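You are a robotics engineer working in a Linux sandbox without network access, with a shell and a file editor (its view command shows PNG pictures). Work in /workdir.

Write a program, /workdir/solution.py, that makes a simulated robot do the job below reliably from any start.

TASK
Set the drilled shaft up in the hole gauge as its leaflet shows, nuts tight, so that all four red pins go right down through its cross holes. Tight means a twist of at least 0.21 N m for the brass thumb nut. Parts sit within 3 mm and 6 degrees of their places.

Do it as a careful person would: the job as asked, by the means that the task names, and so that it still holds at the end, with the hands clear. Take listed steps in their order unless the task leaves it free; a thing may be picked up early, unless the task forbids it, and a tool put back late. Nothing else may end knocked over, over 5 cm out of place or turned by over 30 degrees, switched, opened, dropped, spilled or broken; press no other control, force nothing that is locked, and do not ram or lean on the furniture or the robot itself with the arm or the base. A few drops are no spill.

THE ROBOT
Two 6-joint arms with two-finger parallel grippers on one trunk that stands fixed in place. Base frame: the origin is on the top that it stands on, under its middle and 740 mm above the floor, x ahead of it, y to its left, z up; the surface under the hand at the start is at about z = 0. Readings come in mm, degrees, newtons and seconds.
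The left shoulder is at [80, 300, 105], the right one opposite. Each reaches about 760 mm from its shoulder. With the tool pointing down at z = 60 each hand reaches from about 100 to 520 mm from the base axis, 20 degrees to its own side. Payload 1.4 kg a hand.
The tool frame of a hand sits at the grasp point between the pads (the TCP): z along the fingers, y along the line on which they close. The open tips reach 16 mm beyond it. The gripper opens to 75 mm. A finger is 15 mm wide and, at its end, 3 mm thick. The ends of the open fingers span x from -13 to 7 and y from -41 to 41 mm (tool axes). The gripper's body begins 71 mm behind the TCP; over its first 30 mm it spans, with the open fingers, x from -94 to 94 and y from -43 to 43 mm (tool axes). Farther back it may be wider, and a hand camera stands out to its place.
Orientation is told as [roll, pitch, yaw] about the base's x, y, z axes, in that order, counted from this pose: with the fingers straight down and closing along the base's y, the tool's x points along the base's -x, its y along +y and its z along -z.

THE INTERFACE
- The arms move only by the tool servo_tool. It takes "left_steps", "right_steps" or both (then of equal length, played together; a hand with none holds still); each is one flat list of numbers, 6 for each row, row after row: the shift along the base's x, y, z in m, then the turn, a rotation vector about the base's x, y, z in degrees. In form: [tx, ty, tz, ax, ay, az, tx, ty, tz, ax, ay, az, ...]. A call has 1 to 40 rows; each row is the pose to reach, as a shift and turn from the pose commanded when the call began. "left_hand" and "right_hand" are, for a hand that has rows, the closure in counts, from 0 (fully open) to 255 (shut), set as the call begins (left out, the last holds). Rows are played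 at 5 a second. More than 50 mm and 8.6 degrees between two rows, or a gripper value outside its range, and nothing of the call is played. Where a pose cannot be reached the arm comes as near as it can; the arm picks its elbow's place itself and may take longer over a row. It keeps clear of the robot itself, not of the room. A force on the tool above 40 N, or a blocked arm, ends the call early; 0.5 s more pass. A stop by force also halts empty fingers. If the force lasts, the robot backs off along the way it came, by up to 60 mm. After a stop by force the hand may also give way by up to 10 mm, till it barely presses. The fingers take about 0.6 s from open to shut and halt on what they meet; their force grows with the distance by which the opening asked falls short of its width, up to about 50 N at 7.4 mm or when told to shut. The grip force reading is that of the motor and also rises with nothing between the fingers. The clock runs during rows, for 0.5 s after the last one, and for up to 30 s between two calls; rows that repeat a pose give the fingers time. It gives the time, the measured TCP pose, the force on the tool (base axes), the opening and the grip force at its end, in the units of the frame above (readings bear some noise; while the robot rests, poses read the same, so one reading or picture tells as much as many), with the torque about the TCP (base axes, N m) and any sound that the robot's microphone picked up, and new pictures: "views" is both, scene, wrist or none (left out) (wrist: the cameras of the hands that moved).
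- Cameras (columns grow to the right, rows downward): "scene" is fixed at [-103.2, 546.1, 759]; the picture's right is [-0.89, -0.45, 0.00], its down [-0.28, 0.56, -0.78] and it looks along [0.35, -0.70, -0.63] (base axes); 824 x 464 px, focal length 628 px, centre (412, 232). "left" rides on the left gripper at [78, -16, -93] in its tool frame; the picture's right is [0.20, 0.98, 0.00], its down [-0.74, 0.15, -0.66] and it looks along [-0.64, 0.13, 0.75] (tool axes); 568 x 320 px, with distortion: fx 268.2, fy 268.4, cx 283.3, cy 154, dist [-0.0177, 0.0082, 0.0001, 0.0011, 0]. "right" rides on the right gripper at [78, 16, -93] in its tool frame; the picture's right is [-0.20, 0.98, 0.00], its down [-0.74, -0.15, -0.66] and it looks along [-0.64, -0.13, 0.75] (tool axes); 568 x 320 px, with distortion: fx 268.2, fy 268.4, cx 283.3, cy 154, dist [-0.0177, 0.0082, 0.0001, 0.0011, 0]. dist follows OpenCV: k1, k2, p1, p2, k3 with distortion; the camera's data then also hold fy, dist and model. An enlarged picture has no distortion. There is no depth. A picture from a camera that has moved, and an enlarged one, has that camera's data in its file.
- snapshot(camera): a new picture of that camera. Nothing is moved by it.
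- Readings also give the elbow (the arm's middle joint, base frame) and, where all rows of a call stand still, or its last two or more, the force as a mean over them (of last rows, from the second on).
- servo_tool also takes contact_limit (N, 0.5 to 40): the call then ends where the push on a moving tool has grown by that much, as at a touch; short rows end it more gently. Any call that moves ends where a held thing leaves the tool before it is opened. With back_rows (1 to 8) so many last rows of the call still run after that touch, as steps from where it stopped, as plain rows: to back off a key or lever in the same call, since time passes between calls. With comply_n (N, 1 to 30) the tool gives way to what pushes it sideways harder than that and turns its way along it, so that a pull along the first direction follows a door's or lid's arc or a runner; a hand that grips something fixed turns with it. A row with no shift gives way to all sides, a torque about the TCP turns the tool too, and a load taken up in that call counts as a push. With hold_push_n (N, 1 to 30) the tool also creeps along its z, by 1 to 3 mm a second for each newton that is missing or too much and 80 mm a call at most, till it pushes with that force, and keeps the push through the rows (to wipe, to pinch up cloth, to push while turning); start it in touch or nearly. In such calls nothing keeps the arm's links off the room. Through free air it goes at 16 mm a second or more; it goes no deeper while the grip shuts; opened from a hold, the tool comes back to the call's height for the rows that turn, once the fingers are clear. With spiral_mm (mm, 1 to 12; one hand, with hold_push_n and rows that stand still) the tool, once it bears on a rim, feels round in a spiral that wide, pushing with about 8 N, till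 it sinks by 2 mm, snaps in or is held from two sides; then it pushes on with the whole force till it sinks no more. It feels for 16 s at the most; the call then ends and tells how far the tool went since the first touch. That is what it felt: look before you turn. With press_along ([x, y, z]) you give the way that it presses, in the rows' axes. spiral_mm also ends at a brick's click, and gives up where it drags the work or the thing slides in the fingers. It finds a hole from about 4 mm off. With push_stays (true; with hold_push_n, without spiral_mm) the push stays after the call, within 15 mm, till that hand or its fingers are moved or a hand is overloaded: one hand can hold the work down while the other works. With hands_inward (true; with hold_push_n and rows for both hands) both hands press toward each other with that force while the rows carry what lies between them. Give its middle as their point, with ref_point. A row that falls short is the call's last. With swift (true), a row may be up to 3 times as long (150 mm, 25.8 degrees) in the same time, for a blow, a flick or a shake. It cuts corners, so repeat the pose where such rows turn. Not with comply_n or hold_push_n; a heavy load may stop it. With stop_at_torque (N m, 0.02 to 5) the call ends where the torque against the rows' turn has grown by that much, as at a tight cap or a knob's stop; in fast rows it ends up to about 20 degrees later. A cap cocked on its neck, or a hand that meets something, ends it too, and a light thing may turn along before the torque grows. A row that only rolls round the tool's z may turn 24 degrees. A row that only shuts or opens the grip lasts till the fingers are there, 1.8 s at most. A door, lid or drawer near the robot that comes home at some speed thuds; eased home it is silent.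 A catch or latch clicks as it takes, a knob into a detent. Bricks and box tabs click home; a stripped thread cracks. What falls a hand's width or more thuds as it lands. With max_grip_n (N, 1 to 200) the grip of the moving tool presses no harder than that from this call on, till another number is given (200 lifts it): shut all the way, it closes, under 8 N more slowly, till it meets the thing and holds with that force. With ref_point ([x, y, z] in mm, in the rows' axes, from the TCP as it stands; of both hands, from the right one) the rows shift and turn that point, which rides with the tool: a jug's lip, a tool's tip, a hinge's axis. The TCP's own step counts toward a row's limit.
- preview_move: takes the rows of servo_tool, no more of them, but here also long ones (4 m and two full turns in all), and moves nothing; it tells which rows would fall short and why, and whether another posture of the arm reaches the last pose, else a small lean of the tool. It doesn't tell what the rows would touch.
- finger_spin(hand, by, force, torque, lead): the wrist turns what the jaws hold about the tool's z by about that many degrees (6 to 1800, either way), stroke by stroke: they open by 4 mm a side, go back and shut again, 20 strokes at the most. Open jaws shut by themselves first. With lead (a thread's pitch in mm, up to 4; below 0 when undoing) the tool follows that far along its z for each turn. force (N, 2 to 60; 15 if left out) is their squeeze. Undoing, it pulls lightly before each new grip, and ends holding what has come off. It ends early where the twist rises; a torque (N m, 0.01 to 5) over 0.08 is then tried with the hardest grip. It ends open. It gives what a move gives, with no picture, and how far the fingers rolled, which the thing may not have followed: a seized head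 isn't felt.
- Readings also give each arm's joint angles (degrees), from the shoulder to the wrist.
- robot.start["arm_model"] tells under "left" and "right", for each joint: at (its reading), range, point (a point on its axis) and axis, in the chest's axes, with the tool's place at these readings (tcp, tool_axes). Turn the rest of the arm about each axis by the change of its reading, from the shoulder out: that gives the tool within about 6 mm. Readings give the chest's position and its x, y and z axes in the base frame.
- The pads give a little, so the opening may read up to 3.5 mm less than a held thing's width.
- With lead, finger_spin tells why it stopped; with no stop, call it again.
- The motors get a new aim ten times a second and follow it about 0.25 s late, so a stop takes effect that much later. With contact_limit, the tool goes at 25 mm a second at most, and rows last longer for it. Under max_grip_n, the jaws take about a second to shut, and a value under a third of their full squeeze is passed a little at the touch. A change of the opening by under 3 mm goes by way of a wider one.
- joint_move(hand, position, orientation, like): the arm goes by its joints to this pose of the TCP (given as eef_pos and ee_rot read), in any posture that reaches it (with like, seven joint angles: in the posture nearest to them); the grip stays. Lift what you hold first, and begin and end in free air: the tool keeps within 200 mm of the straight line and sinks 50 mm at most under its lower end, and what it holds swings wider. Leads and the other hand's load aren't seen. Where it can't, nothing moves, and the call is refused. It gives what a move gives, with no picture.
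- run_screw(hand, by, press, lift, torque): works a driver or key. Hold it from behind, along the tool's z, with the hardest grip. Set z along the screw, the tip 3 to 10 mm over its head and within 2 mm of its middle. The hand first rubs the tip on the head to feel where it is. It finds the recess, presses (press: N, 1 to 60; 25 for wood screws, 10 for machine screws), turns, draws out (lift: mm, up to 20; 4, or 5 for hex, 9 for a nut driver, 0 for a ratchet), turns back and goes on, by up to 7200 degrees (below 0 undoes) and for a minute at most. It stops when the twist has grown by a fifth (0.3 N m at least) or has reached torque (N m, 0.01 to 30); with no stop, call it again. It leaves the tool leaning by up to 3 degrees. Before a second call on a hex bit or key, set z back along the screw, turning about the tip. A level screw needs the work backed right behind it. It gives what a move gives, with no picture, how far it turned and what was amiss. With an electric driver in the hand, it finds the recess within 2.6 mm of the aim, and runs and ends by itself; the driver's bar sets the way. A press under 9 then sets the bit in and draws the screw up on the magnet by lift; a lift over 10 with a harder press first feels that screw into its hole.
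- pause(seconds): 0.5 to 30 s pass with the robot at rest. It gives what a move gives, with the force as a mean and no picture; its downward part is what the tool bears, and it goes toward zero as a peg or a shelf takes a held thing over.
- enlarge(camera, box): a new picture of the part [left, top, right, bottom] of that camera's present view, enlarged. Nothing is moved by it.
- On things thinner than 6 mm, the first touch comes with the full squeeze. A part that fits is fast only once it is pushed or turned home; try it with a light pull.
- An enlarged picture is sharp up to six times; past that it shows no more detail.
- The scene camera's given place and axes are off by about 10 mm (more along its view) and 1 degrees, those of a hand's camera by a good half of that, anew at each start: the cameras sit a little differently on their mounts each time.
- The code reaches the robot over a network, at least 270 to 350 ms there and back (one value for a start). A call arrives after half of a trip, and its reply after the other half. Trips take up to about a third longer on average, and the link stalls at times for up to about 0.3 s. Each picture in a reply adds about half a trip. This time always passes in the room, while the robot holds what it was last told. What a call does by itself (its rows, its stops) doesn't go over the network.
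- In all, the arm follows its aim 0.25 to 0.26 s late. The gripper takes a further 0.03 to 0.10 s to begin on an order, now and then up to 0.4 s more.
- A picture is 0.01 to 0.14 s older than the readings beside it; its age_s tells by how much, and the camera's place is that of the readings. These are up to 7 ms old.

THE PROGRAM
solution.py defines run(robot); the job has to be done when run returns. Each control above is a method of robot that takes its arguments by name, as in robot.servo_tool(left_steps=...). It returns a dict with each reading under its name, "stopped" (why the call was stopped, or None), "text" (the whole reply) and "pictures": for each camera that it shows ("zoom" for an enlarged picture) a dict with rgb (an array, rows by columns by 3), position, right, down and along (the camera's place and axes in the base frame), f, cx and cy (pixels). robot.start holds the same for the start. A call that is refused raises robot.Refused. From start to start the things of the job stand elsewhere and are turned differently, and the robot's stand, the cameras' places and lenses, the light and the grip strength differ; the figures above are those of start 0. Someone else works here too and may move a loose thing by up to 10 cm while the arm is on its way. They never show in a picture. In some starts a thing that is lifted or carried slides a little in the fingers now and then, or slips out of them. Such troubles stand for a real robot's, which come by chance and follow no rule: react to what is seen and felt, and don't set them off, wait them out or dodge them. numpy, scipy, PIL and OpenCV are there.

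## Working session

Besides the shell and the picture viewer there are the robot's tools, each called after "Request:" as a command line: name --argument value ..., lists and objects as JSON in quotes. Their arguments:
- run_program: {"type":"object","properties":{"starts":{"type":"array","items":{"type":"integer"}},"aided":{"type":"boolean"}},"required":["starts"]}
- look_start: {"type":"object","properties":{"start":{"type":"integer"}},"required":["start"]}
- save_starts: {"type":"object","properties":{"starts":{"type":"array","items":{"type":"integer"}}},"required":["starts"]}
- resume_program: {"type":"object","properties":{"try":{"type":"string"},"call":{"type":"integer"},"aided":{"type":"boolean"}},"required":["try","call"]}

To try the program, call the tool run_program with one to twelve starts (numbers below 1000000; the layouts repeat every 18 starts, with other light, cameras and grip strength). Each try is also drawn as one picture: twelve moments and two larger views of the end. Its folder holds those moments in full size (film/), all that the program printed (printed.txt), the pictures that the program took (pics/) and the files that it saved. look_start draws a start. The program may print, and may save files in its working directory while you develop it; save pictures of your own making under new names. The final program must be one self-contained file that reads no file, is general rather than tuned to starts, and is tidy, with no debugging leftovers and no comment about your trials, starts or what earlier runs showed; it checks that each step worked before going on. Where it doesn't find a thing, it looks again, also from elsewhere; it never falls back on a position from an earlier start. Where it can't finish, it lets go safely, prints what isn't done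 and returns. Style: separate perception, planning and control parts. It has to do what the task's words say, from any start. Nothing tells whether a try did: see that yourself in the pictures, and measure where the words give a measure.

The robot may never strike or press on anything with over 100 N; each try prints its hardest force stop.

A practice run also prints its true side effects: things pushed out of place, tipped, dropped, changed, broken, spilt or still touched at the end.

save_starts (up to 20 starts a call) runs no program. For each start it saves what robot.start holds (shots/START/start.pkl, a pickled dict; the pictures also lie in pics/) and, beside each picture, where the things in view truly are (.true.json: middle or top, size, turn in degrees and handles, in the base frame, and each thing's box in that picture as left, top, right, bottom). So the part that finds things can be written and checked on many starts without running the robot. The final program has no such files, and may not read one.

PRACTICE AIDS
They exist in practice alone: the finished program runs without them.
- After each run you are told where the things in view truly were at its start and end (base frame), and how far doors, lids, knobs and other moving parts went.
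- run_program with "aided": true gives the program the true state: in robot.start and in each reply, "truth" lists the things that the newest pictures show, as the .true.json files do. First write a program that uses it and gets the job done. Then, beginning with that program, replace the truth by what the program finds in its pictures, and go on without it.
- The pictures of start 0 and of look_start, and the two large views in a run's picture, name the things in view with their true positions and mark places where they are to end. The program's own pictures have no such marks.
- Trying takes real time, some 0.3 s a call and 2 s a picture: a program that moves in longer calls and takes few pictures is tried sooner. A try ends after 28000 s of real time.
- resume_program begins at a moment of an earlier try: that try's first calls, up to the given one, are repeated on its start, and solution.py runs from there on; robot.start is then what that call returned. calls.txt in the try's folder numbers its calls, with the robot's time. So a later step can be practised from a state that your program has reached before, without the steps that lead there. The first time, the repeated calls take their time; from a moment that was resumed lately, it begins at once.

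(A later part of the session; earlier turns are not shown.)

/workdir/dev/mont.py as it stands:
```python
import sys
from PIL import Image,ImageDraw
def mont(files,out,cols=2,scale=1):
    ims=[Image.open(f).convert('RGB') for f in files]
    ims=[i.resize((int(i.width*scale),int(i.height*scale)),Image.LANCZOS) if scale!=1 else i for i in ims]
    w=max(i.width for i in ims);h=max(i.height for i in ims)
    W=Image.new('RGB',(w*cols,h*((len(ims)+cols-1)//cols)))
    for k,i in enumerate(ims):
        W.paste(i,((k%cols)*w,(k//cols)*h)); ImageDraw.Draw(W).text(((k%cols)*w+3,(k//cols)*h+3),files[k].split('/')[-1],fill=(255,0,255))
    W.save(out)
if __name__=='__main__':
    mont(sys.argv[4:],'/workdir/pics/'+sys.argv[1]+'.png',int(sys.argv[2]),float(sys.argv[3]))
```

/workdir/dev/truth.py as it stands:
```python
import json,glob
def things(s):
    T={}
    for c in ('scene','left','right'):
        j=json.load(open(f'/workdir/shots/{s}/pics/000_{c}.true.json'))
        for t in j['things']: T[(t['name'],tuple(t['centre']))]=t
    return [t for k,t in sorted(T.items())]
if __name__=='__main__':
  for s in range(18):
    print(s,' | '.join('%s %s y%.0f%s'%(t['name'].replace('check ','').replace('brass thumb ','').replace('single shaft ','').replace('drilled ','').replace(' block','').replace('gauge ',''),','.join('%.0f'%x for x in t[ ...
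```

```bash
cd /workdir/dev; cat lg.sh f.sh; grep -n -E "TROUBLE|DROP|short|STOP" ../runs/017_start23/log.txt | cut -c1-200; ls ../runs/017_start23 | head -30
```

```text
#!/bin/bash
# usage: lg.sh run start [pattern]
grep -E "${3:-MOVE|sight|check|spin|STOP|EXC|Trouble|Error|END|route|gripped}" /workdir/runs/$1_start$2/log.txt | cut -c1-${W:-190}
#!/bin/bash
# usage: f.sh run_start from to [exclude]
grep -v -E "gauge|cand|twist|search|${4:-XXXX}" /workdir/runs/$1/log.txt | grep -v -E "confirm.*[0-9] $" | awk -v a=$2 -v b=$3 '$1>=a && $1<=b' | sed 's/, /,/g' | cut -c1-${W:-150}
45: 182 MOVE call 61 real 82 vee block 1 right c18 from [ 148. -223.    1.] tilt 16>15 open 66>66 w46 short 0
50: 209 DROP vee_block [ 236. -113.  141.]
51: 212 TROUBLE emulated slip
93: 388 MOVE call 118 real 194 vee block 2 right c12 from [ 295. -383.   -0.] tilt 1>0 open 66>66 w46 short 0
118: 449 MOVE call 143 real 228 vee block 1 right c19 from [ 348. -312.    2.] tilt 15>15 open 66>66 w46 short 0
149: 530 MOVE call 174 real 275 shaft left c24 from [381. 159.  20.] tilt 0>0 open 30>30 w10 short 0
154: 563 DROP shaft [351. 101.  89.]
155: 566 TROUBLE emulated slip
173: 591 MOVE call 193 real 318 shaft left c337 from [329. 101.   4.] tilt 0>30 open 17>30 w10 short 0
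179: 628 TROUBLE the shaft is not seen in the hand
182: 651 MOVE call 210 real 351 shaft right c296 from [124.  35.   5.] tilt 10>40 open 17>30 w10 short 0
216: 736 MOVE call 241 real 400 shaft right c43 from [236. -12.  44.] tilt 11>30 open 30>30 w10 short 0
244: 793 MOVE call 266 real 433 bar right c52 from [ 401. -141.    1.] tilt 0>0 open 35>48 w28 short 0
251: 819 DROP bar [ 392. -131.  106.]
252: 822 TROUBLE emulated slip
260: 841 MOVE call 285 real 455 bar right c20 from [ 393. -132.   -1.] tilt 0>0 open 35>48 w28 short 0
292: 907 MOVE call 313 real 501 thumb nut 1 right c3 from [ 334. -121.    0.] tilt 2>0 open 50>50 w30 short 0
298: 936 DROP thumb_nut [ 269. -112.   89.]
299: 939 TROUBLE emulated slip
327: 964 MOVE call 342 real 535 thumb nut 1 right c35 from [ 270. -113.   18.] tilt 1>0 open 50>50 w30 short 0
388:1225 STOP right stopped in row 6 (right hand): the torque grew by the amount asked; the commanded pose is now the measured one 28.2 [236.0, -111.2, 87.0]
398:1238 MOVE call 442 real 718 thumb nut 2 right c9 from [ 292. -243.    0.] tilt -15>-15 open 50>50 w30 short 0
504:1577 STOP left stopped in row 14 (left hand): the torque grew by the amount asked; the commanded pose is now the measured one 29.1 [235.2, 89.5, 84.7]
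518:1636 DROP pin [229.  89. 118.]
519:1639 TROUBLE emulated slip
662:1865 MOVE call 705 real 1159 pin 2 left c108 from [ 95. 172.   6.] tilt 20>-70 open 34>34 w14 short 4
690:1937 MOVE call 731 real 1212 pin 4 right c75 from [126.  19.   7.] tilt -35>55 open 34>21 w14 short 0
721:2016 MOVE call 760 real 1262 pin 1 left c43 from [238. 168.  35.] tilt 1>0 open 34>34 w14 short 0
calls.txt
film
film.png
log.txt
ov
pics
plays.pkl
printed.txt
solution.py
state_102.pkl
state_118.pkl
state_143.pkl
state_174.pkl
state_193.pkl
state_210.pkl
state_241.pkl
state_266.pkl
state_285.pkl
state_313.pkl
state_342.pkl
state_442.pkl
state_577.pkl
state_61.pkl
state_689.pkl
state_705.pkl
state_731.pkl
state_760.pkl
state_78.pkl
state_94.pkl
views.pkl
```

```bash
cd /workdir/dev; sed -n 510,665p ../runs/017_start23/log.txt | grep -v "confirm.*[0-9] $" | cut -c1-140 | head -90; tail -5 ../runs/017_start23/log.txt | cut -c1-150; cat ../runs/017_start23/printed.txt | tail
```

```text
1584 twist 74.1 [1.3, -1.1, -1.3] [0.5, 0.5, -0.3, -0.2, 0.3, -4.4] [-0.05, 0.13, 0.51] [0.3, 1.8, 0.0] 29.1
1590     gauge  s0.88 v0.63  [-0.3, -2.0, -0.3, -0.1, 0.2, -0.2] #313
1590     check thumb nut s0.96 v1.00  [1.1, 1.5] #314
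1590 MOVE call 577 real 1005 pin 1 left c261 from [295. 140.   6.] tilt -21>-15 open 21>34 w14 relay [125.  44.   7.]
1618     confirm pin s0.87 v0.86 [294.6, 141.1, 7.2] 167.4 #315
1627     at grip pin s0.89 v0.78  [0.9, -0.5, 0.5] #316
1629 gripped 12.1 14
1632     load pin s0.88 v0.62  [0.0, 0.2, -0.5, -0.2, -0.5, -0.1] #317
1636 DROP pin [229.  89. 118.]
1639 TROUBLE emulated slip
1648 search left [190.0, 78.8, 10.0] {'pin': 1} #318
1650     cand pin s0.12 v1.00 [157.3, 337.7, 35.2] 0.81 #319
1650     cand pin s0.18 v1.00 [139.0, 352.0, 6.9] 0.84 #320
1650 search left [244.5, 175.8, 7.0] {'pin': 1} #321
1660     cand pin s0.30 v1.00 [88.1, 158.0, 34.9] 0.92 #322
1660     cand pin s0.14 v0.97 [145.7, 330.2, 35.3] 0.83 #323
1660     cand pin s0.13 v1.00 [194.3, 335.1, 35.3] 0.82 #324
1660     cand pin s0.19 v0.89 [160.2, 350.0, 7.1] 0.83 #325
1660     cand pin s0.18 v0.16 [256.6, 160.9, 7.0] 0.82 #326
1660     cand pin s0.22 v1.00 [194.2, 365.0, 7.0] 0.78 #327
1660     cand pin s0.16 v1.00 [222.5, 367.1, 7.2] 0.4 #328
1660 search left [107.0, 163.3, 45.0] {'pin': 1} #329
1671     cand pin s0.35 v1.00 [101.0, 177.0, 34.9] 0.85 #330
1671 search left [107.0, 163.3, 45.0] {'pin': 1} #331
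1682     cand pin s0.13 v1.00 [197.2, 342.3, 35.2] 0.68 #332
1682     cand pin s0.17 v1.00 [143.7, 339.5, 35.2] 0.55 #333
1682     cand pin s0.18 v1.00 [202.8, 365.2, 6.9] 0.73 #334
1682     cand pin s0.16 v1.00 [135.3, 353.8, 7.1] 0.62 #335
1682 search left [134.5, 360.8, 7.0] {'pin': 1} #336
1688     cand pin s0.13 v1.00 [118.3, 149.0, 35.3] 0.92 #337
1688     cand pin s0.15 v1.00 [215.5, 315.1, 35.3] 0.83 #338
1688     cand pin s0.85 v0.04 [231.5, 179.9, 7.0] 0.83 #339
1688     cand pin s0.20 v1.00 [204.8, 359.4, 7.2] 0.63 #340
1688     cand pin s0.25 v1.00 [197.9, 380.3, 6.9] 0.48 #341
1688 search left [244.5, 175.8, 7.0] {'pin': 1} #342
1695 search left [174.5, 313.3, 45.0] {'pin': 1} #343
1700     cand pin s0.23 v1.00 [163.6, 329.5, 35.7] 0.88 #344
1700     cand pin s0.12 v1.00 [216.1, 330.0, 35.3] 0.88 #345
1700     cand pin s0.23 v1.00 [141.3, 352.5, 6.9] 0.81 #346
1700     cand pin s0.19 v1.00 [218.6, 360.4, 7.2] 0.8 #347
1700     cand pin s0.15 v1.00 [134.3, 366.9, 6.9] 0.39 #348
1700 search left [154.5, 368.3, 7.0] {'pin': 1} #349
1707     cand pin s0.10 v1.00 [287.8, 238.8, 35.0] 0.91 #350
1707     cand pin s0.23 v1.00 [195.5, 333.4, 35.4] 0.85 #351
1707     cand pin s0.11 v1.00 [151.6, 329.1, 35.3] 0.81 #352
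1707     cand pin s0.21 v1.00 [144.3, 348.9, 7.0] 0.77 #353
1707     cand pin s0.19 v1.00 [199.8, 362.3, 7.0] 0.76 #354
1707     cand pin s0.21 v1.00 [131.3, 374.4, 7.2] 0.48 #355
1707 search left [194.5, 360.8, 7.0] {'pin': 1} #356
1713     cand pin s0.17 v1.00 [281.9, 245.5, 34.6] 0.92 #357
1713     cand pin s0.11 v1.00 [193.2, 339.3, 35.2] 0.77 #358
1713     cand pin s0.14 v1.00 [145.0, 338.3, 35.2] 0.7 #359
1713     cand pin s0.16 v1.00 [213.0, 345.8, 7.0] 0.78 #360
1713     cand pin s0.20 v1.00 [141.6, 360.3, 7.0] 0.73 #361
1713 search left [174.5, 313.3, 45.0] {'pin': 1} #362
1720     cand pin s0.37 v1.00 [317.3, 241.8, 35.0] 0.91 #363
1720     cand pin s0.25 v1.00 [120.4, 165.0, 34.7] 0.9 #364
1720     cand pin s0.14 v1.00 [220.3, 339.6, 35.1] 0.59 #365
1720     cand pin s0.13 v0.20 [218.4, 163.5, 7.0] 0.92 #366
1720     cand pin s0.20 v1.00 [201.5, 346.4, 7.0] 0.66 #367
1720 search left [287.0, 243.3, 45.0] {'pin': 1} #368
1730     cand pin s0.23 v1.00 [63.4, 169.6, 34.9] 0.91 #369
1730     cand pin s0.15 v1.00 [254.7, 235.3, 34.9] 0.83 #370
1730 search left [107.0, 163.3, 45.0] {'pin': 1} #371
1735     cand pin s0.20 v1.00 [67.0, 159.3, 34.9] 0.92 #372
1735     cand pin s0.18 v0.80 [262.7, 232.3, 35.1] 0.87 #373
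1735     cand pin s0.16 v0.15 [278.3, 163.1, 7.2] 0.77 #374
1735     cand pin s0.35 v0.60 [238.6, 162.1, 41.9] 0.79 #375
1735     cand pin s0.26 v1.00 [253.4, 230.7, 43.1] 0.49 #376
1735 search left [67.0, 168.3, 45.0] {'pin': 1} #377
1745     cand pin s0.68 v0.05 [223.9, 151.4, 7.1] 0.72 #378
1745     cand pin s0.96 v0.15 [213.7, 151.2, 6.3] 0.72 #379
1745 search left [312.0, 175.8, 7.0] {'pin': 1} #380
1750     cand pin s0.17 v1.00 [129.2, 162.8, 34.5] 0.92 #381
1750 search left [197.0, 148.3, 7.0] {'pin': 1} #382
1758     cand pin s0.23 v0.97 [302.1, 236.7, 34.8] 0.89 #383
1758     cand pin s0.17 v1.00 [300.9, 222.5, 43.1] 0.4 #384
1758 search left [312.0, 175.8, 7.0] {'pin': 1} #385
1763     cand pin s0.20 v0.91 [279.5, 234.3, 34.9] 0.91 #386
1763     cand pin s0.83 v0.05 [262.6, 154.7, 6.7] 0.75 #387
1763     cand pin s0.62 v0.06 [247.6, 163.4, 7.1] 0.71 #388
1763     cand pin s0.21 v1.00 [281.6, 224.2, 42.8] 0.55 #389
1763 search left [197.0, 148.3, 7.0] {'pin': 1} #390
1773     cand pin s0.11 v1.00 [163.3, 329.7, 35.3] 0.88 #391
1773     cand pin s0.13 v1.00 [211.1, 329.8, 35.1] 0.87 #392
1773     cand pin s0.24 v1.00 [159.2, 360.6, 7.0] 0.77 #393
1773     cand pin s0.22 v1.00 [219.3, 360.0, 6.7] 0.76 #394
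1773     cand pin s0.24 v0.94 [131.7, 374.7, 7.1] 0.48 #395
1773     cand pin s0.14 v1.00 [201.0, 360.6, 6.9] 0.38 #396
1773 search left [194.5, 360.8, 7.0] {'pin': 1} #397
3249     gauge  s0.94 v0.54  [-0.5, -1.3, -0.1, -0.2, -0.4, 0.1] #1087
3249     check pin s0.09 v0.93  [0.3, 22.8] #1088
3253     gauge  s0.91 v0.56  [-0.7, 0.2, 0.1, -0.1, -0.4, -0.1] #1089
3253     check pin s0.08 v0.94  [0.3, 23.7] #1090
3258 END real 1910 cpu 362
Trying again: emulated slip
Trying again: emulated slip
Trying again: the shaft is not seen in the hand
Trying again: emulated slip
Trying again: emulated slip
Trying again: emulated slip
Stopping: no pin was found
Not done: pin 3
seated 9 clock 3258.2
```

View /workdir/runs/017_start23/film.png

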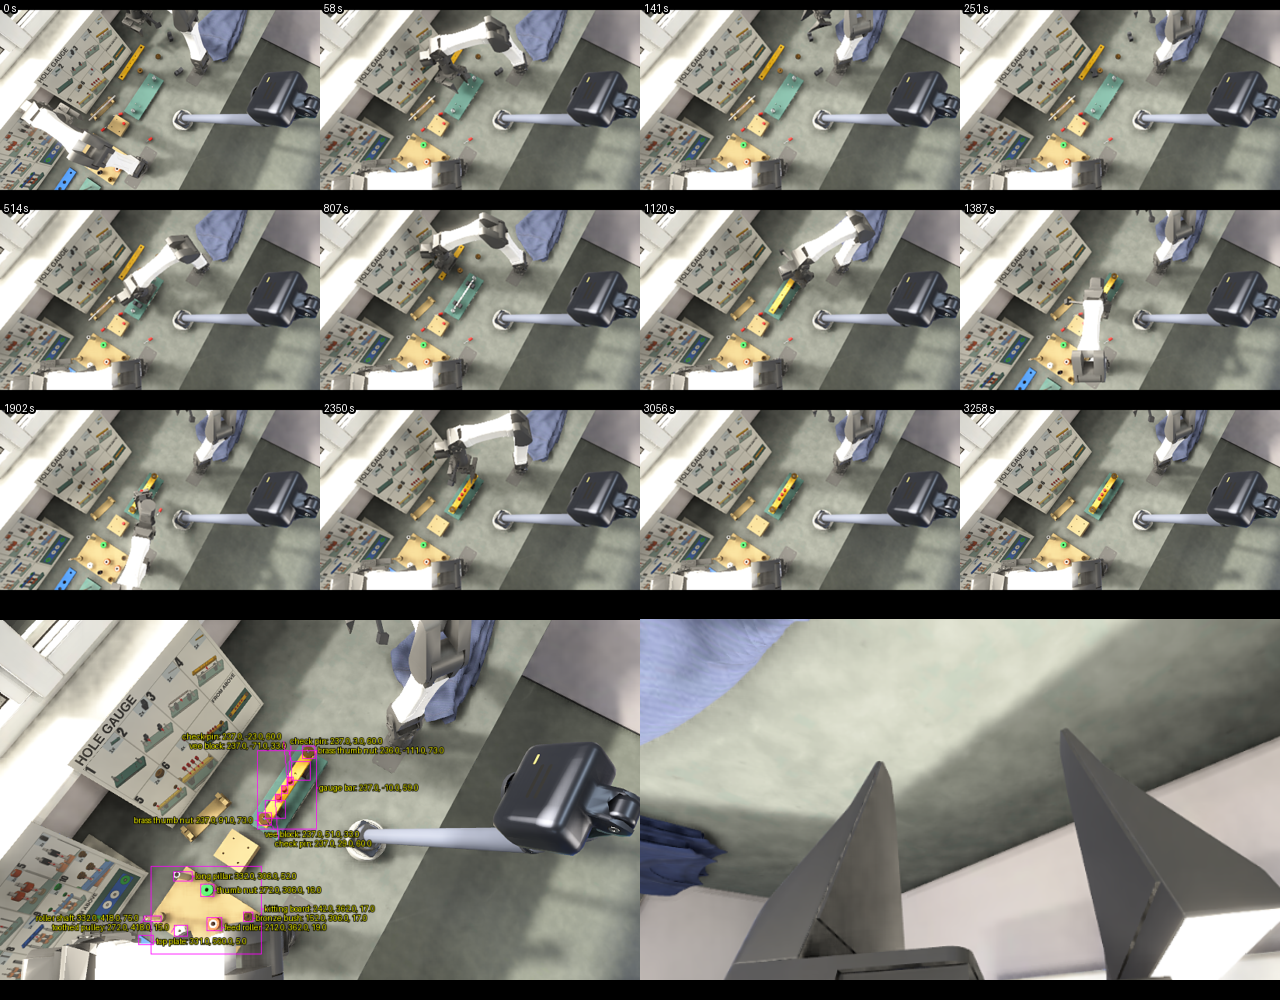

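```bash
cd /workdir/runs/017_start23; grep -E "search" log.txt | awk '$1>2080' | cut -c1-70 | awk 'NR%4==1' | head -40; grep "cand pin" log.txt | awk '$1>2080' | sort -k4 -r | head -12 | cut -c1-100
```

```text
2096 search left [312.0, 175.8, 7.0] {'pin': 1} #484
2127 search left [277.0, -14.2, 45.0] {'pin': 1} #507
2181 search right [205.1, -89.3, 25.0] {'pin': 1} #543
2213 search left [237.6, 43.2, 72.0] {'pin': 1} #555
2258 search right [205.1, -89.3, 25.0] {'pin': 1} #576
2293 search right [152.0, 33.3, 7.0] {'pin': 1} #597
2367 search left [210.0, 58.8, 10.0] {'pin': 1} #625
2398 search right [350.0, -481.2, 10.0] {'pin': 1} #631
2435 search left [162.0, 320.8, 45.0] {'pin': 1} #642
2463 search left [217.0, 358.3, 7.0] {'pin': 1} #657
2498 search left [234.5, 318.3, 45.0] {'pin': 1} #678
2523 search left [217.0, 358.3, 7.0] {'pin': 1} #700
2549 search right [219.5, -16.7, 45.0] {'pin': 1} #718
2598 search left [169.5, 285.8, 45.0] {'pin': 1} #746
2632 search left [219.5, -16.7, 45.0] {'pin': 1} #772
2692 search left [277.0, 55.8, 45.0] {'pin': 1} #818
2736 search right [292.0, 20.8, 7.0] {'pin': 1} #834
2800 search right [210.0, -301.2, 10.0] {'pin': 1} #853
2836 search right [70.0, -481.2, 10.0] {'pin': 1} #864
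2870 search left [10.0, 78.8, 10.0] {'pin': 1} #871
2906 search left [277.0, -26.7, 45.0] {'pin': 1} #900
2934 search left [202.6, -6.8, 25.0] {'pin': 1} #920
2985 search left [200.1, 63.2, 25.0] {'pin': 1} #952
3030 search right [272.6, -49.3, 25.0] {'pin': 1} #963
3068 search left [202.0, 365.8, 7.0] {'pin': 1} #980
3121 search right [134.5, -154.2, 7.0] {'pin': 1} #1015
3166 search left [152.0, 393.3, 7.0] {'pin': 1} #1041
3195 search left [229.5, 140.8, 7.0] {'pin': 1} #1065
3231 search left [172.0, -29.2, 7.0] {'pin': 1} #1084
2473     cand pin s1.00 v0.08 [250.8, -51.6, 34.5] 0.76 #659
2248     cand pin s1.00 v0.06 [220.1, 77.2, 24.6] 0.71 #564
2964     cand pin s1.00 v0.04 [195.9, 55.0, 24.9] 0.71 #941
3030     cand pin s1.00 v0.03 [245.1, -34.3, 25.0] 0.73 #962
3124     cand pin s0.98 v0.02 [266.4, 40.8, 25.2] 0.74 #1021
2160     cand pin s0.96 v0.06 [212.6, -97.0, 24.8] 0.72 #537
2134     cand pin s0.94 v0.11 [246.8, -0.3, 34.7] 0.58 #508
2911     cand pin s0.93 v0.17 [196.0, -4.8, 6.7] 0.71 #906
2213     cand pin s0.93 v0.03 [240.3, 2.9, 25.0] 0.95 #553
2927     cand pin s0.92 v0.06 [218.5, -58.2, 23.9] 0.67 #915
2762     cand pin s0.91 v0.08 [204.5, 134.2, 14.4] 0.57 #843
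2911     cand pin s0.90 v0.18 [208.3, 30.4, 24.7] 0.72 #908
```

```bash
cd /workdir/runs/017_start23; python3 /workdir/dev/mont.py a 3 0.75 ov/625.jpg ov/871.jpg ov/920.jpg ov/952.jpg ov/963.jpg ov/1065.jpg ov/1084.jpg ov/818.jpg ov/834.jpg; python3 /workdir/dev/truth.py | grep -A12 -E "^5\b" | head -20
```

```text
5 nut 294,-242,8 y-18 | nut 333,-119,8 y-18 | pin 98,176,7 y-25 t90 | pin 239,168,30 y90 | pin 300,145,7 y-45 t90 | pin 316,233,7 y163 t90 | shaft 384,157,21 y-102 | bar 401,-139,6 y-89 | pin holder 261,190,18 y-90 | vee 150,-221,15 y-21 | vee 298,-381,15 y49
6 nut 357,-231,8 y162 | nut 368,-131,8 y124 | pin 127,123,7 y-32 t90 | pin 289,118,30 y90 | pin 333,162,30 y90 | pin 341,88,7 y-78 t90 | shaft 415,55,21 y-88 | bar 420,-175,6 y-90 | pin holder 311,140,18 y-90 | vee 242,-255,15 y-19 | vee 397,-338,15 y-69
7 nut 236,-337,8 y77 | nut 300,-261,8 y61 | pin 178,126,30 y159 | pin 183,211,30 y90 t5 | pin 237,181,30 y82 | pin 351,143,7 y31 t90 | shaft 439,120,21 y-85 | bar 427,-182,6 y102 | vee 149,-5,15 y3 | vee 342,-423,15 y-33
8 nut 333,-655,8 y-130 | nut 357,-594,8 y170 | pin 136,-129,7 y179 t90 | pin 363,-150,30 y83 | pin 379,-205,7 y-21 t90 | shaft 431,-205,21 y-91 t1 | bar 428,-544,6 y-83 | hole base 287,-360,39 y-90 | pin holder 338,-169,18 y-97 | vee 70,-491,15 y-106 | vee 192,-320,15 y53
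9 nut 245,-389,8 y60 | nut 361,-262,8 y161 | pin 151,128,7 y80 t90 | pin 204,101,30 y89 | pin 248,100,30 y89 | pin 249,144,30 y89 | shaft 399,41,21 y-69 | bar 428,-210,6 y-90 | vee 160,-16,15 y128 | vee 279,-271,15 y31
10 nut 268,-202,8 y-88 | nut 342,-257,8 y89 | pin 117,87,7 y-150 t90 | pin 280,191,30 y86 | pin 324,188,30 y86 | pin 361,234,7 y-172 t90 | shaft 415,121,21 y-85 | bar 422,-131,6 y-96 | pin holder 304,211,18 y-94 | vee 185,-234,15 y62 | vee 279,-306,15 y-49
11 nut 240,-221,8 y164 | nut 310,-228,8 y129 | pin 259,137,30 y63 | pin 279,176,30 y63 | pin 318,156,30 y63 | pin 383,51,7 y51 t90 | shaft 450,94,21 y-89 | bar 434,-146,6 y80 | vee 159,-168,15 y-79 | vee 193,-325,15 y65
12 nut 335,-170,8 y-95 | nut 350,-234,8 y46 | pin 161,227,7 y-25 t90 | pin 307,194,30 y90 | pin 352,238,30 y90 | pin 359,156,7 y-87 t90 | shaft 427,120,21 y-91 | bar 421,-112,6 y-88 | pin holder 330,216,18 y-90 | vee 181,-184,15 y-9 | vee 189,-52,15 y-35
13 nut 254,-249,8 y-116 | nut 325,-288,8 y12 | pin 224,113,7 y-86 t90 | pin 316,144,30 y96 | pin 355,192,30 y96 | pin 359,148,30 y96 | shaft 432,100,21 y-95 | bar 424,-193,6 y-93 | vee 95,-25,15 y60 | vee 157,-149,15 y-89
14 nut 337,-345,8 y13 | nut 368,-256,8 y-61 | pin 154,176,7 y-142 t90 | pin 317,134,30 y97 | pin 356,183,30 y97 | pin 360,118,30 y-61 t2 | shaft 427,65,21 y-90 | bar 426,-209,6 y-92 | vee 223,-275,15 y-134 | vee 288,-250,15 y134
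15 nut 327,-279,8 y-68 | nut 436,-150,8 y85 | pin 191,206,7 y-87 t90 | pin 318,108,30 y90 | pin 362,108,30 y90 | pin 362,152,30 y90 | shaft 428,50,21 y-88 | bar 446,-302,6 y96 | vee 176,-199,15 y68 | vee 271,-298,15 y-167
16 nut 319,-424,8 y101 | nut 336,-487,8 y-2 | pin 103,-169,7 y-123 t90 | pin 149,-4,7 y162 t90 | pin 378,-78,7 y158 t90 | shaft 427,-135,21 y-90 | bar 414,-389,6 y-94 | hole base 286,-260,39 y-90 | vee 126,-492,15 y1 | vee 261,-485,15 y-51
17 nut 187,-204,8 y44 | nut 356,-253,8 y88 | pin 174,84,7 y55 t90 | pin 178,150,7 y-144 t90 | pin 364,208,29 y-156 t7 | shaft 410,111,21 y-91 | bar 407,-158,6 y87 | pin holder 326,173,18 y-79 | vee 177,35,15 y-80 | vee 212,-288,15 y24
```

View /workdir/pics/a.png

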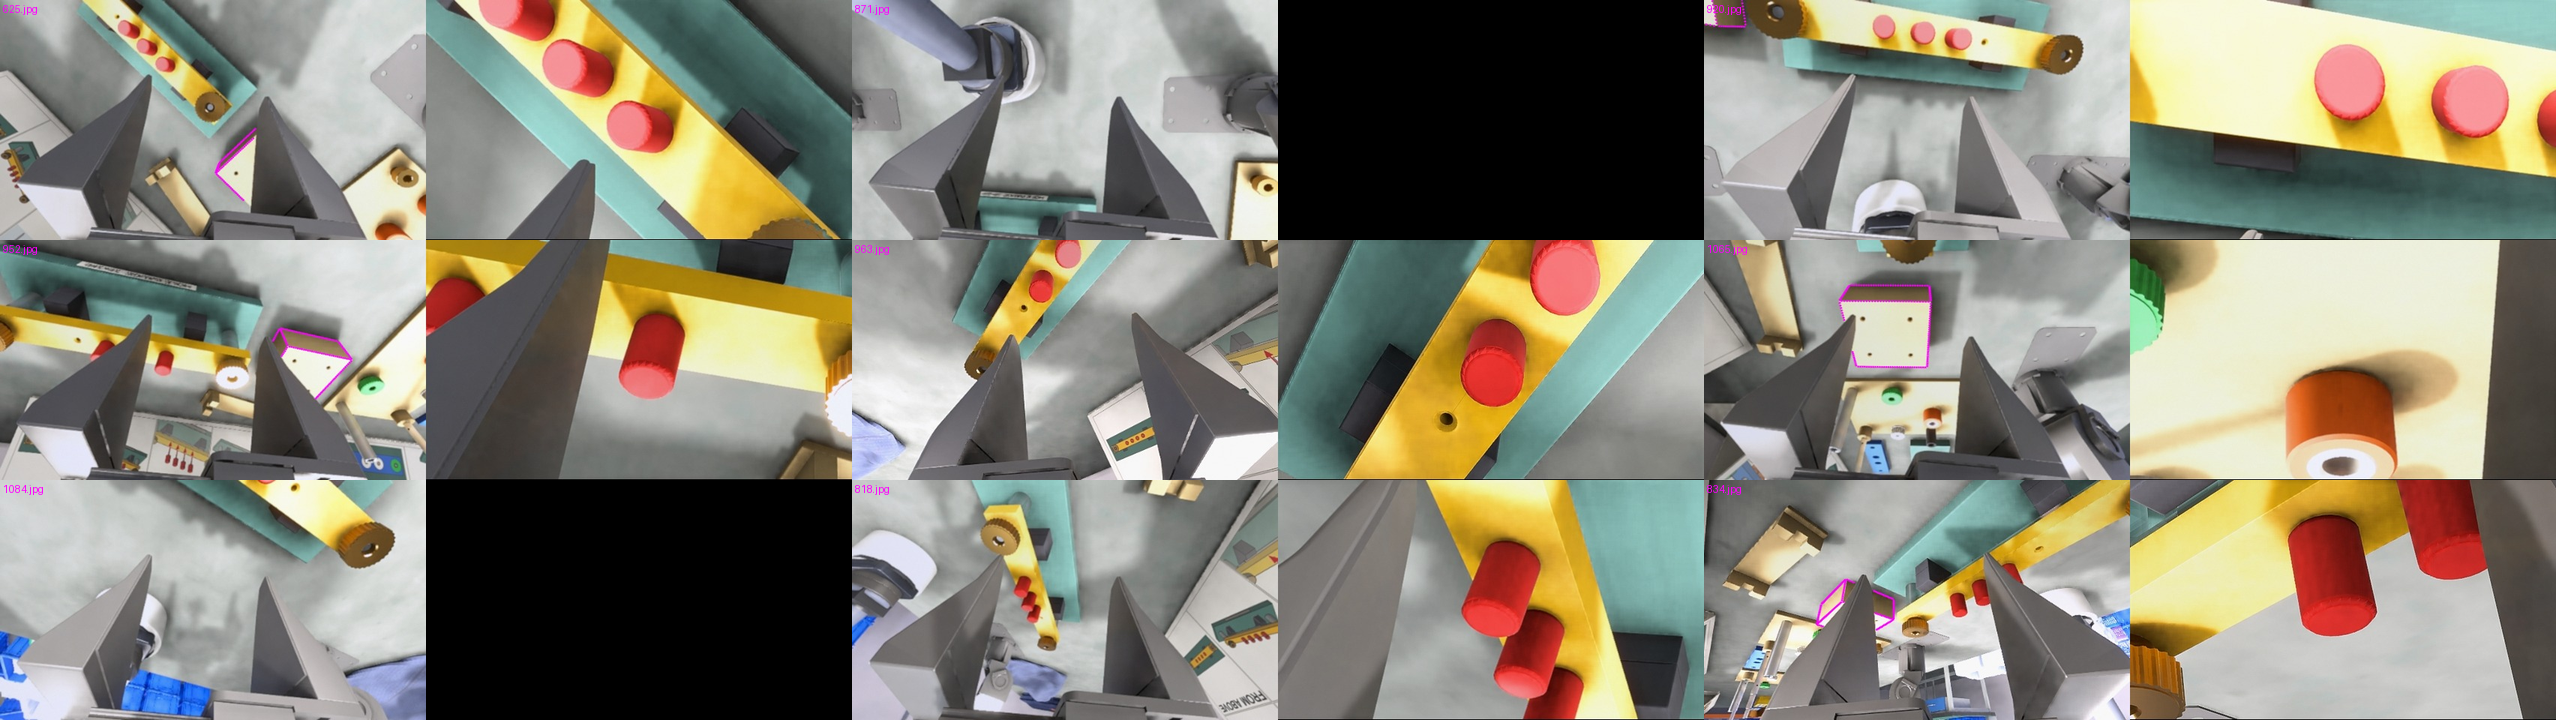

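```bash
cd /workdir/runs/017_start23; ls film; python3 - <<'E'
from PIL import Image
import glob
fs=sorted(glob.glob('film/*'))
print(fs[-3:], Image.open(fs[-3]).size)
im=Image.open([f for f in fs if '3258' in f or '3056' in f][0]).convert('RGB');im=im.resize((im.width*2,im.height*2),Image.LANCZOS);im.save('/workdir/pics/a.png')
E
```

```text
00_0s.png
01_58s.png
02_141s.png
03_251s.png
04_514s.png
05_807s.png
06_1120s.png
07_1387s.png
08_1902s.png
09_2350s.png
10_3056s.png
11_3258s.png
['film/09_2350s.png', 'film/10_3056s.png', 'film/11_3258s.png'] (640, 400)
```

View /workdir/pics/a.png

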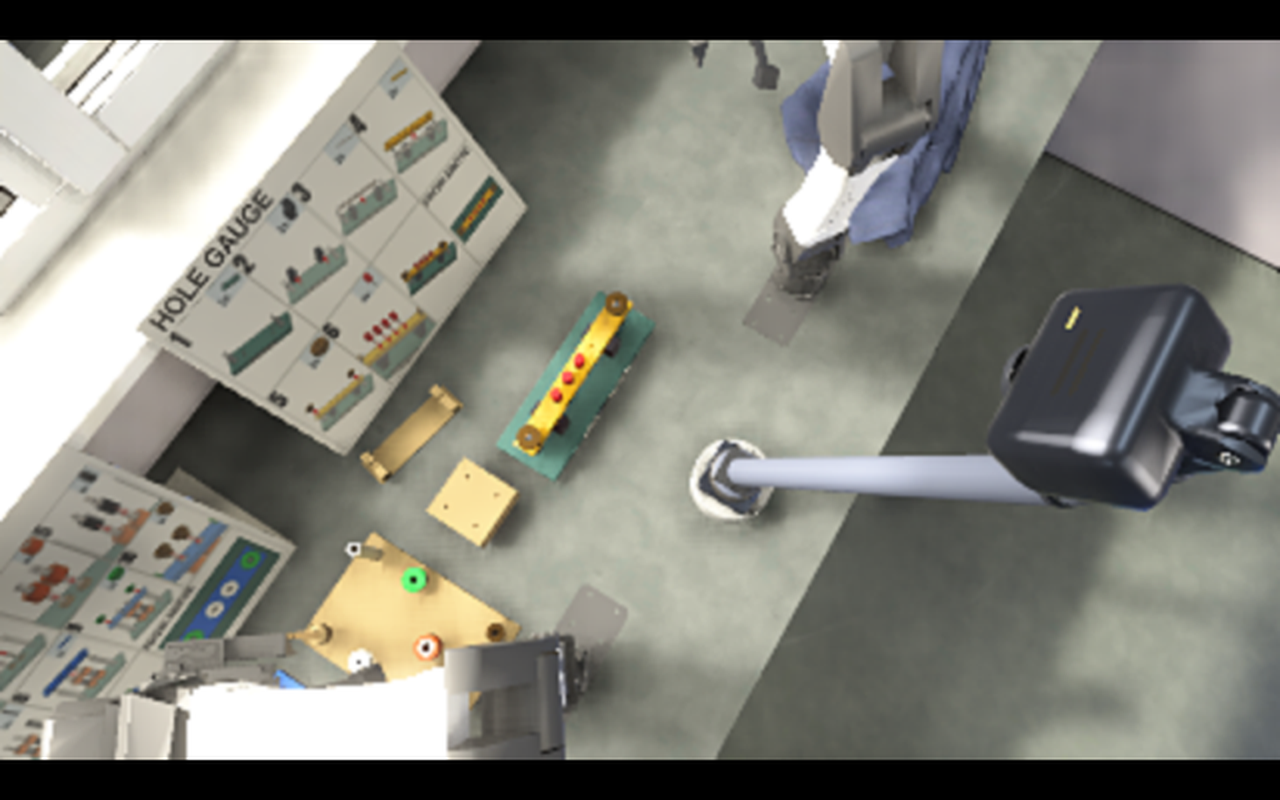

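```bash
cd /workdir/runs/017_start23; grep -n -E "^ *(58[5-9]|59[0-4])\b" calls.txt | cut -c1-170; ls pics | wc -l; ls pics | sed -n '330,345p'
```

```text
585:585 1632.5 s enlarge
586:586 1635.8 s servo_tool
587:587 1637.6 s servo_tool
588:588 1639.2 s servo_tool
589:589 1640.8 s servo_tool
590:590 1643.7 s servo_tool
591:591 1648.0 s servo_tool
592:592 1650.5 s servo_tool
593:593 1651.1 s enlarge
594:594 1651.7 s enlarge
2252
1101_zoom.png
1102_zoom.json
1102_zoom.png
1103_zoom.json
1103_zoom.png
1104_zoom.json
1104_zoom.png
1105_zoom.json
1105_zoom.png
1106_zoom.json
1106_zoom.png
1107_zoom.json
1107_zoom.png
1108_zoom.json
1108_zoom.png
1109_zoom.json
```

```bash
cd /workdir; cat > solution.py <<'E'
def run(robot):
    for i in range(8):
        r = robot.snapshot(camera="scene")
        r = robot.pause(seconds=0.5 if i < 5 else 3)
        print(r["clock"], [l for l in r["text"].split("\n") if "sound" in l or "thud" in l])
E
```

```text
(no output)
```

Request:
resume_program --try "017_start23" --call 587

```text
start 23: the program ran to its end; ended at 1568 s after 16 calls; force stops 0; side effects: none; picture: runs/018_start23/film.png
truly, at the start (base frame, mm): vee block middle [150.0, -221.0, 15.0], turned -21.0 degrees; vee block middle [298.0, -381.0, 15.0], turned 49.0 degrees; drilled shaft middle [384.0, 157.0, 21.0], turned -102.0 degrees; gauge bar middle [401.0, -139.0, 6.0], turned -89.0 degrees; check pin middle [98.0, 176.0, 7.0], turned -25.0 degrees; check pin middle [316.0, 233.0, 7.0], turned 163.0 degrees; check pin middle [239.0, 168.0, 30.0], turned 90.0 degrees; check pin middle [300.0, 145.0, 7.0], turned -45.0 degrees; brass thumb nut middle [333.0, -119.0, 8.0], turned -18.0 degrees; brass thumb nut middle [294.0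, -242.0, 8.0], turned -18.0 degrees; long pillar middle [332.0, 306.0, 52.0], turned 90.0 degrees; roller shaft middle [332.0, 418.0, 75.0], turned 90.0 degrees; single shaft rest middle [384.0, 157.0, 12.0], turned -102.0 degrees; pin holder middle [261.0, 190.0, 18.0], turned -90.0 degrees; kitting board middle [242.0, 362.0, 17.0], turned -90.0 degrees; short sleeve middle [212.0, 418.0, 23.0], turned 90.0 degrees
truly, at the end (base frame, mm): vee block middle [313.0, -132.0, 23.0], turned 104.0 degrees; drilled shaft middle [339.0, 101.0, 5.0], turned -98.0 degrees; gauge bar middle [388.0, -127.0, 6.0], turned -89.0 degrees; check pin middle [98.0, 176.0, 7.0], turned -25.0 degrees; check pin middle [239.0, 168.0, 30.0], turned 90.0 degrees; check pin middle [300.0, 145.0, 7.0], turned -45.0 degrees; brass thumb nut middle [308.0, -106.0, 8.0], turned 175.0 degrees; brass thumb nut middle [279.0, -269.0, 8.0], turned -17.0 degrees; pin holder middle [261.0, 190.0, 18.0], turned -90.0 degrees; hole gauge base middle [237.0, -10.0, 39.0], turned -90.0 degrees; single shaft rest middle [384.0, 157.0, 12.0], turned -102.0 degrees; hole gauge leaflet middle [535.0, 16.0, 133.0], turned -91.0 degrees; long pillar middle [332.0, 306.0, 52.0], turned 90.0 degrees; thumb nut middle [272.0, 306.0, 16.0], turned 90.0 degrees; feed roller middle [212.0, 362.0, 19.0], turned 90.0 degrees; kitting board middle [242.0, 362.0, 17.0], turned -90.0 degrees
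1547.1 []
1548.9 []
1550.7 []
1552.5 []
1554.4 []
1558.7 []
1563.0 []
1567.4 []
```

```bash
cd /workdir/dev; for s in 12 1; do echo == $s; grep -E "TROUBLE|DROP| short \[|STOP.*(block|force)|MOVE" ../runs/017_start$s/log.txt | sed 's/real [0-9]* //' | cut -c1-210; done
```

```text
== 12
 194 MOVE call 72 vee block 1 left c13 from [177. -51.  -1.] tilt 1>0 open 66>66 w46 short 0
 227 DROP vee_block [277. -77. 238.]
 230 TROUBLE emulated slip
 263 MOVE call 96 vee block 1 right c119 from [281. -76.  29.] tilt -45>45 open 66>66 w46 short 0
 321 TROUBLE the right arm cannot reach [275. -75.  51.]
 349 MOVE call 125 vee block 1 right c148 from [149. -39.  11.] tilt -45>45 open 53>66 w46 relay [ 275. -440.    0.]
 402 MOVE call 145 vee block 2 right c14 from [ 275. -441.    3.] tilt 0>0 open 66>66 w46 short 0
 462 MOVE call 168 vee block 1 right c12 from [ 170. -184.    1.] tilt 1>0 open 66>66 w46 short 0
 517 MOVE call 191 shaft left c22 from [417. 118.  21.] tilt 0>0 open 30>30 w10 short 0
 547 DROP shaft [416. 119.  79.]
 550 TROUBLE emulated slip
 588 MOVE call 216 shaft left c409 from [459.  64.   6.] tilt 21>33 open 17>30 w10 short 0
 626 TROUBLE the fingers did not close on the shaft
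 631 MOVE call 225 shaft None
 631 TROUBLE no hand can bring in the shaft
 635 MOVE call 227 shaft left c22 from [417. 117.  21.] tilt 0>0 open 30>30 w10 short 0
 765 MOVE call 276 shaft left c88 from [277. -10.  45.] tilt -31>-42 open 30>22 w10 short 0
 823 MOVE call 302 bar right c12 from [ 410. -112.    0.] tilt 0>0 open 48>48 w28 short 0
 858 DROP bar [ 408. -112.   88.]
 862 TROUBLE emulated slip
 882 MOVE call 324 bar right c12 from [ 410. -117.    1.] tilt 0>0 open 48>48 w28 short 0
 942 MOVE call 349 thumb nut 1 right c7 from [ 332. -165.    1.] tilt 0>0 open 50>50 w30 short 0
 970 DROP thumb_nut [ 314. -150.  108.]
 972 TROUBLE emulated slip
 981 MOVE call 365 thumb nut 1 right c52 from [ 290. -190.   14.] tilt -28>60 open 50>50 w30 short 0
1408 MOVE call 527 thumb nut 2 right c11 from [ 339. -235.    1.] tilt -16>-15 open 50>50 w30 short 0
1590 TROUBLE the thumb nut 2 does not go into its seat
1611 MOVE call 611 thumb nut 2 left c3 from [150. -39.   1.] tilt 0>0 open 50>50 w30 short 0
1904 MOVE call 723 pin 1 left c165 from [344. 155.   7.] tilt 15>0 open 21>34 w14 relay [150. -50.   7.]
1942 DROP pin [203. -20. 121.]
1944 TROUBLE emulated slip
1996 MOVE call 771 pin 3 left c96 from [216. -17.   7.] tilt -35>55 open 21>34 w14 short 0
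2076 MOVE call 801 pin 4 right c87 from [150. 224.   8.] tilt -35>55 open 34>34 w14 short 0
2112 short ["row 8 (row 8: the arm would meet the robot's body; short by 4.0 mm and 1.0 degrees)"] [82.8, 34.1, 86.4, 22.4, 99.3, 14.0]
2112 TROUBLE the right arm fell short of a pose
2115 STOP right stopped in row 2 (right hand): the arm was blocked (arm near the robot's body); the commanded pose is now the measured one 49.6 [140.4, 202.2, 20.1]
2115 TROUBLE the right arm was stopped in row 2 (right hand): the arm was blocked (arm near the robot's body); the commanded pose is now the measured one
2115 MOVE call 809 pin 2 left c96 from [148. 221.   5.] tilt 35>-55 open 21>34 w14 short 0
2191 MOVE call 836 pin 4 left c38 from [343. 236.  35.] tilt 1>0 open 34>34 w14 short 0
2257 MOVE call 862 pin 1 left c42 from [299. 193.  35.] tilt 0>0 open 34>34 w14 short 0
== 1
 195 MOVE call 72 vee block 2 right c14 from [ 219. -374.    1.] tilt 0>0 open 66>66 w46 short 0
 226 DROP vee_block [264. -43. 253.]
 229 TROUBLE emulated slip
 255 MOVE call 96 vee block 1 left c235 from [324. -31.   9.] tilt 0>0 open 66>66 w46 relay [215. 112.  10.]
 327 MOVE call 117 vee block 1 right c67 from [215. 113.  12.] tilt -44>45 open 66>66 w46 short 0
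 397 MOVE call 145 vee block 2 left c11 from [134. -67.   1.] tilt 0>0 open 66>66 w46 short 0
 450 MOVE call 165 shaft right c31 from [394.   6.  19.] tilt 1>0 open 30>30 w10 short 0
 465 short ['row 21 (row 21: joint 4 at its end (1 is at the shoulder); short by 27.0 mm and 5.0 degrees)'] [43.8, 50.0, 25.3, 74.6, 88.7, -28.2]
 465 TROUBLE the right arm fell short of a pose
 468 short ['row 4 (row 4: joint 4 at its end (1 is at the shoulder); short by 4.0 mm and 1.0 degrees)'] [43.6, 48.4, 27.5, 76.5, 88.5, -28.9]
 468 TROUBLE the right arm fell short of a pose
 468 MOVE call 169 shaft left c45 from [394.   6.  19.] tilt -14>-15 open 30>30 w10 short 0
 503 DROP shaft [395.  -3. 123.]
 506 TROUBLE emulated slip
 675 short ['row 11 (row 11: joint 4 at its end (1 is at the shoulder); short by 16.0 mm and 7.0 degrees)'] [41.6, 19.4, 84.0, 84.5, 85.6, -33.5]
 675 TROUBLE view the right arm fell short of a pose
 730 MOVE call 238 shaft right c59 from [422. -10.  18.] tilt -17>-25 open 30>30 w10 short 0
 796 MOVE call 266 bar right c13 from [ 385. -344.    1.] tilt 1>0 open 48>48 w28 short 0
 817 DROP bar [ 384. -344.   88.]
 820 TROUBLE emulated slip
 832 MOVE call 281 bar right c12 from [ 382. -343.   -0.] tilt 0>0 open 48>48 w28 short 0
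 902 MOVE call 311 thumb nut 2 right c6 from [ 156. -399.    0.] tilt 1>0 open 50>50 w30 short 0
 928 DROP thumb_nut [ 204. -387.   40.]
 931 TROUBLE emulated slip
 940 MOVE call 326 thumb nut 2 right c5 from [ 260. -314.    0.] tilt 2>0 open 50>50 w30 short 0
1232 MOVE call 434 thumb nut 1 right c6 from [ 198. -388.    3.] tilt 2>0 open 50>50 w30 short 0
1523 MOVE call 547 pin 1 left c121 from [149.  28.   6.] tilt 0>0 open 34>34 w14 relay [125.  -3.   7.]
1570 DROP pin [149.  28.  56.]
1573 TROUBLE emulated slip
1582 MOVE call 567 pin 2 right c108 from [151.  29.   8.] tilt -20>70 open 34>34 w14 short 4
1658 short ["row 7 (row 7: the arm would meet the robot's body; short by 7.0 mm and 1.0 degrees)"] [92.5, 3.1, 145.8, 29.9, 158.0, -85.3]
1658 TROUBLE the right arm fell short of a pose
1661 short ["row 1 (row 1: the arm would meet the robot's body; short by 6.0 mm and 1.0 degrees)"] [92.5, 3.1, 145.8, 29.6, 158.3, -86.0]
1661 TROUBLE the right arm fell short of a pose
1661 MOVE call 593 pin 4 right c37 from [262. -92.  64.] tilt -4>0 open 34>34 w14 short 0
1728 MOVE call 619 pin 3 left c85 from [139.  83.   8.] tilt -20>70 open 34>34 w14 short 4
1808 MOVE call 649 pin 1 right c64 from [312. 107.  35.] tilt 15>15 open 34>34 w14 short 0
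1895 MOVE call 681 pin 2 right c62 from [314.  66.  34.] tilt 0>0 open 34>34 w14 short 0
```

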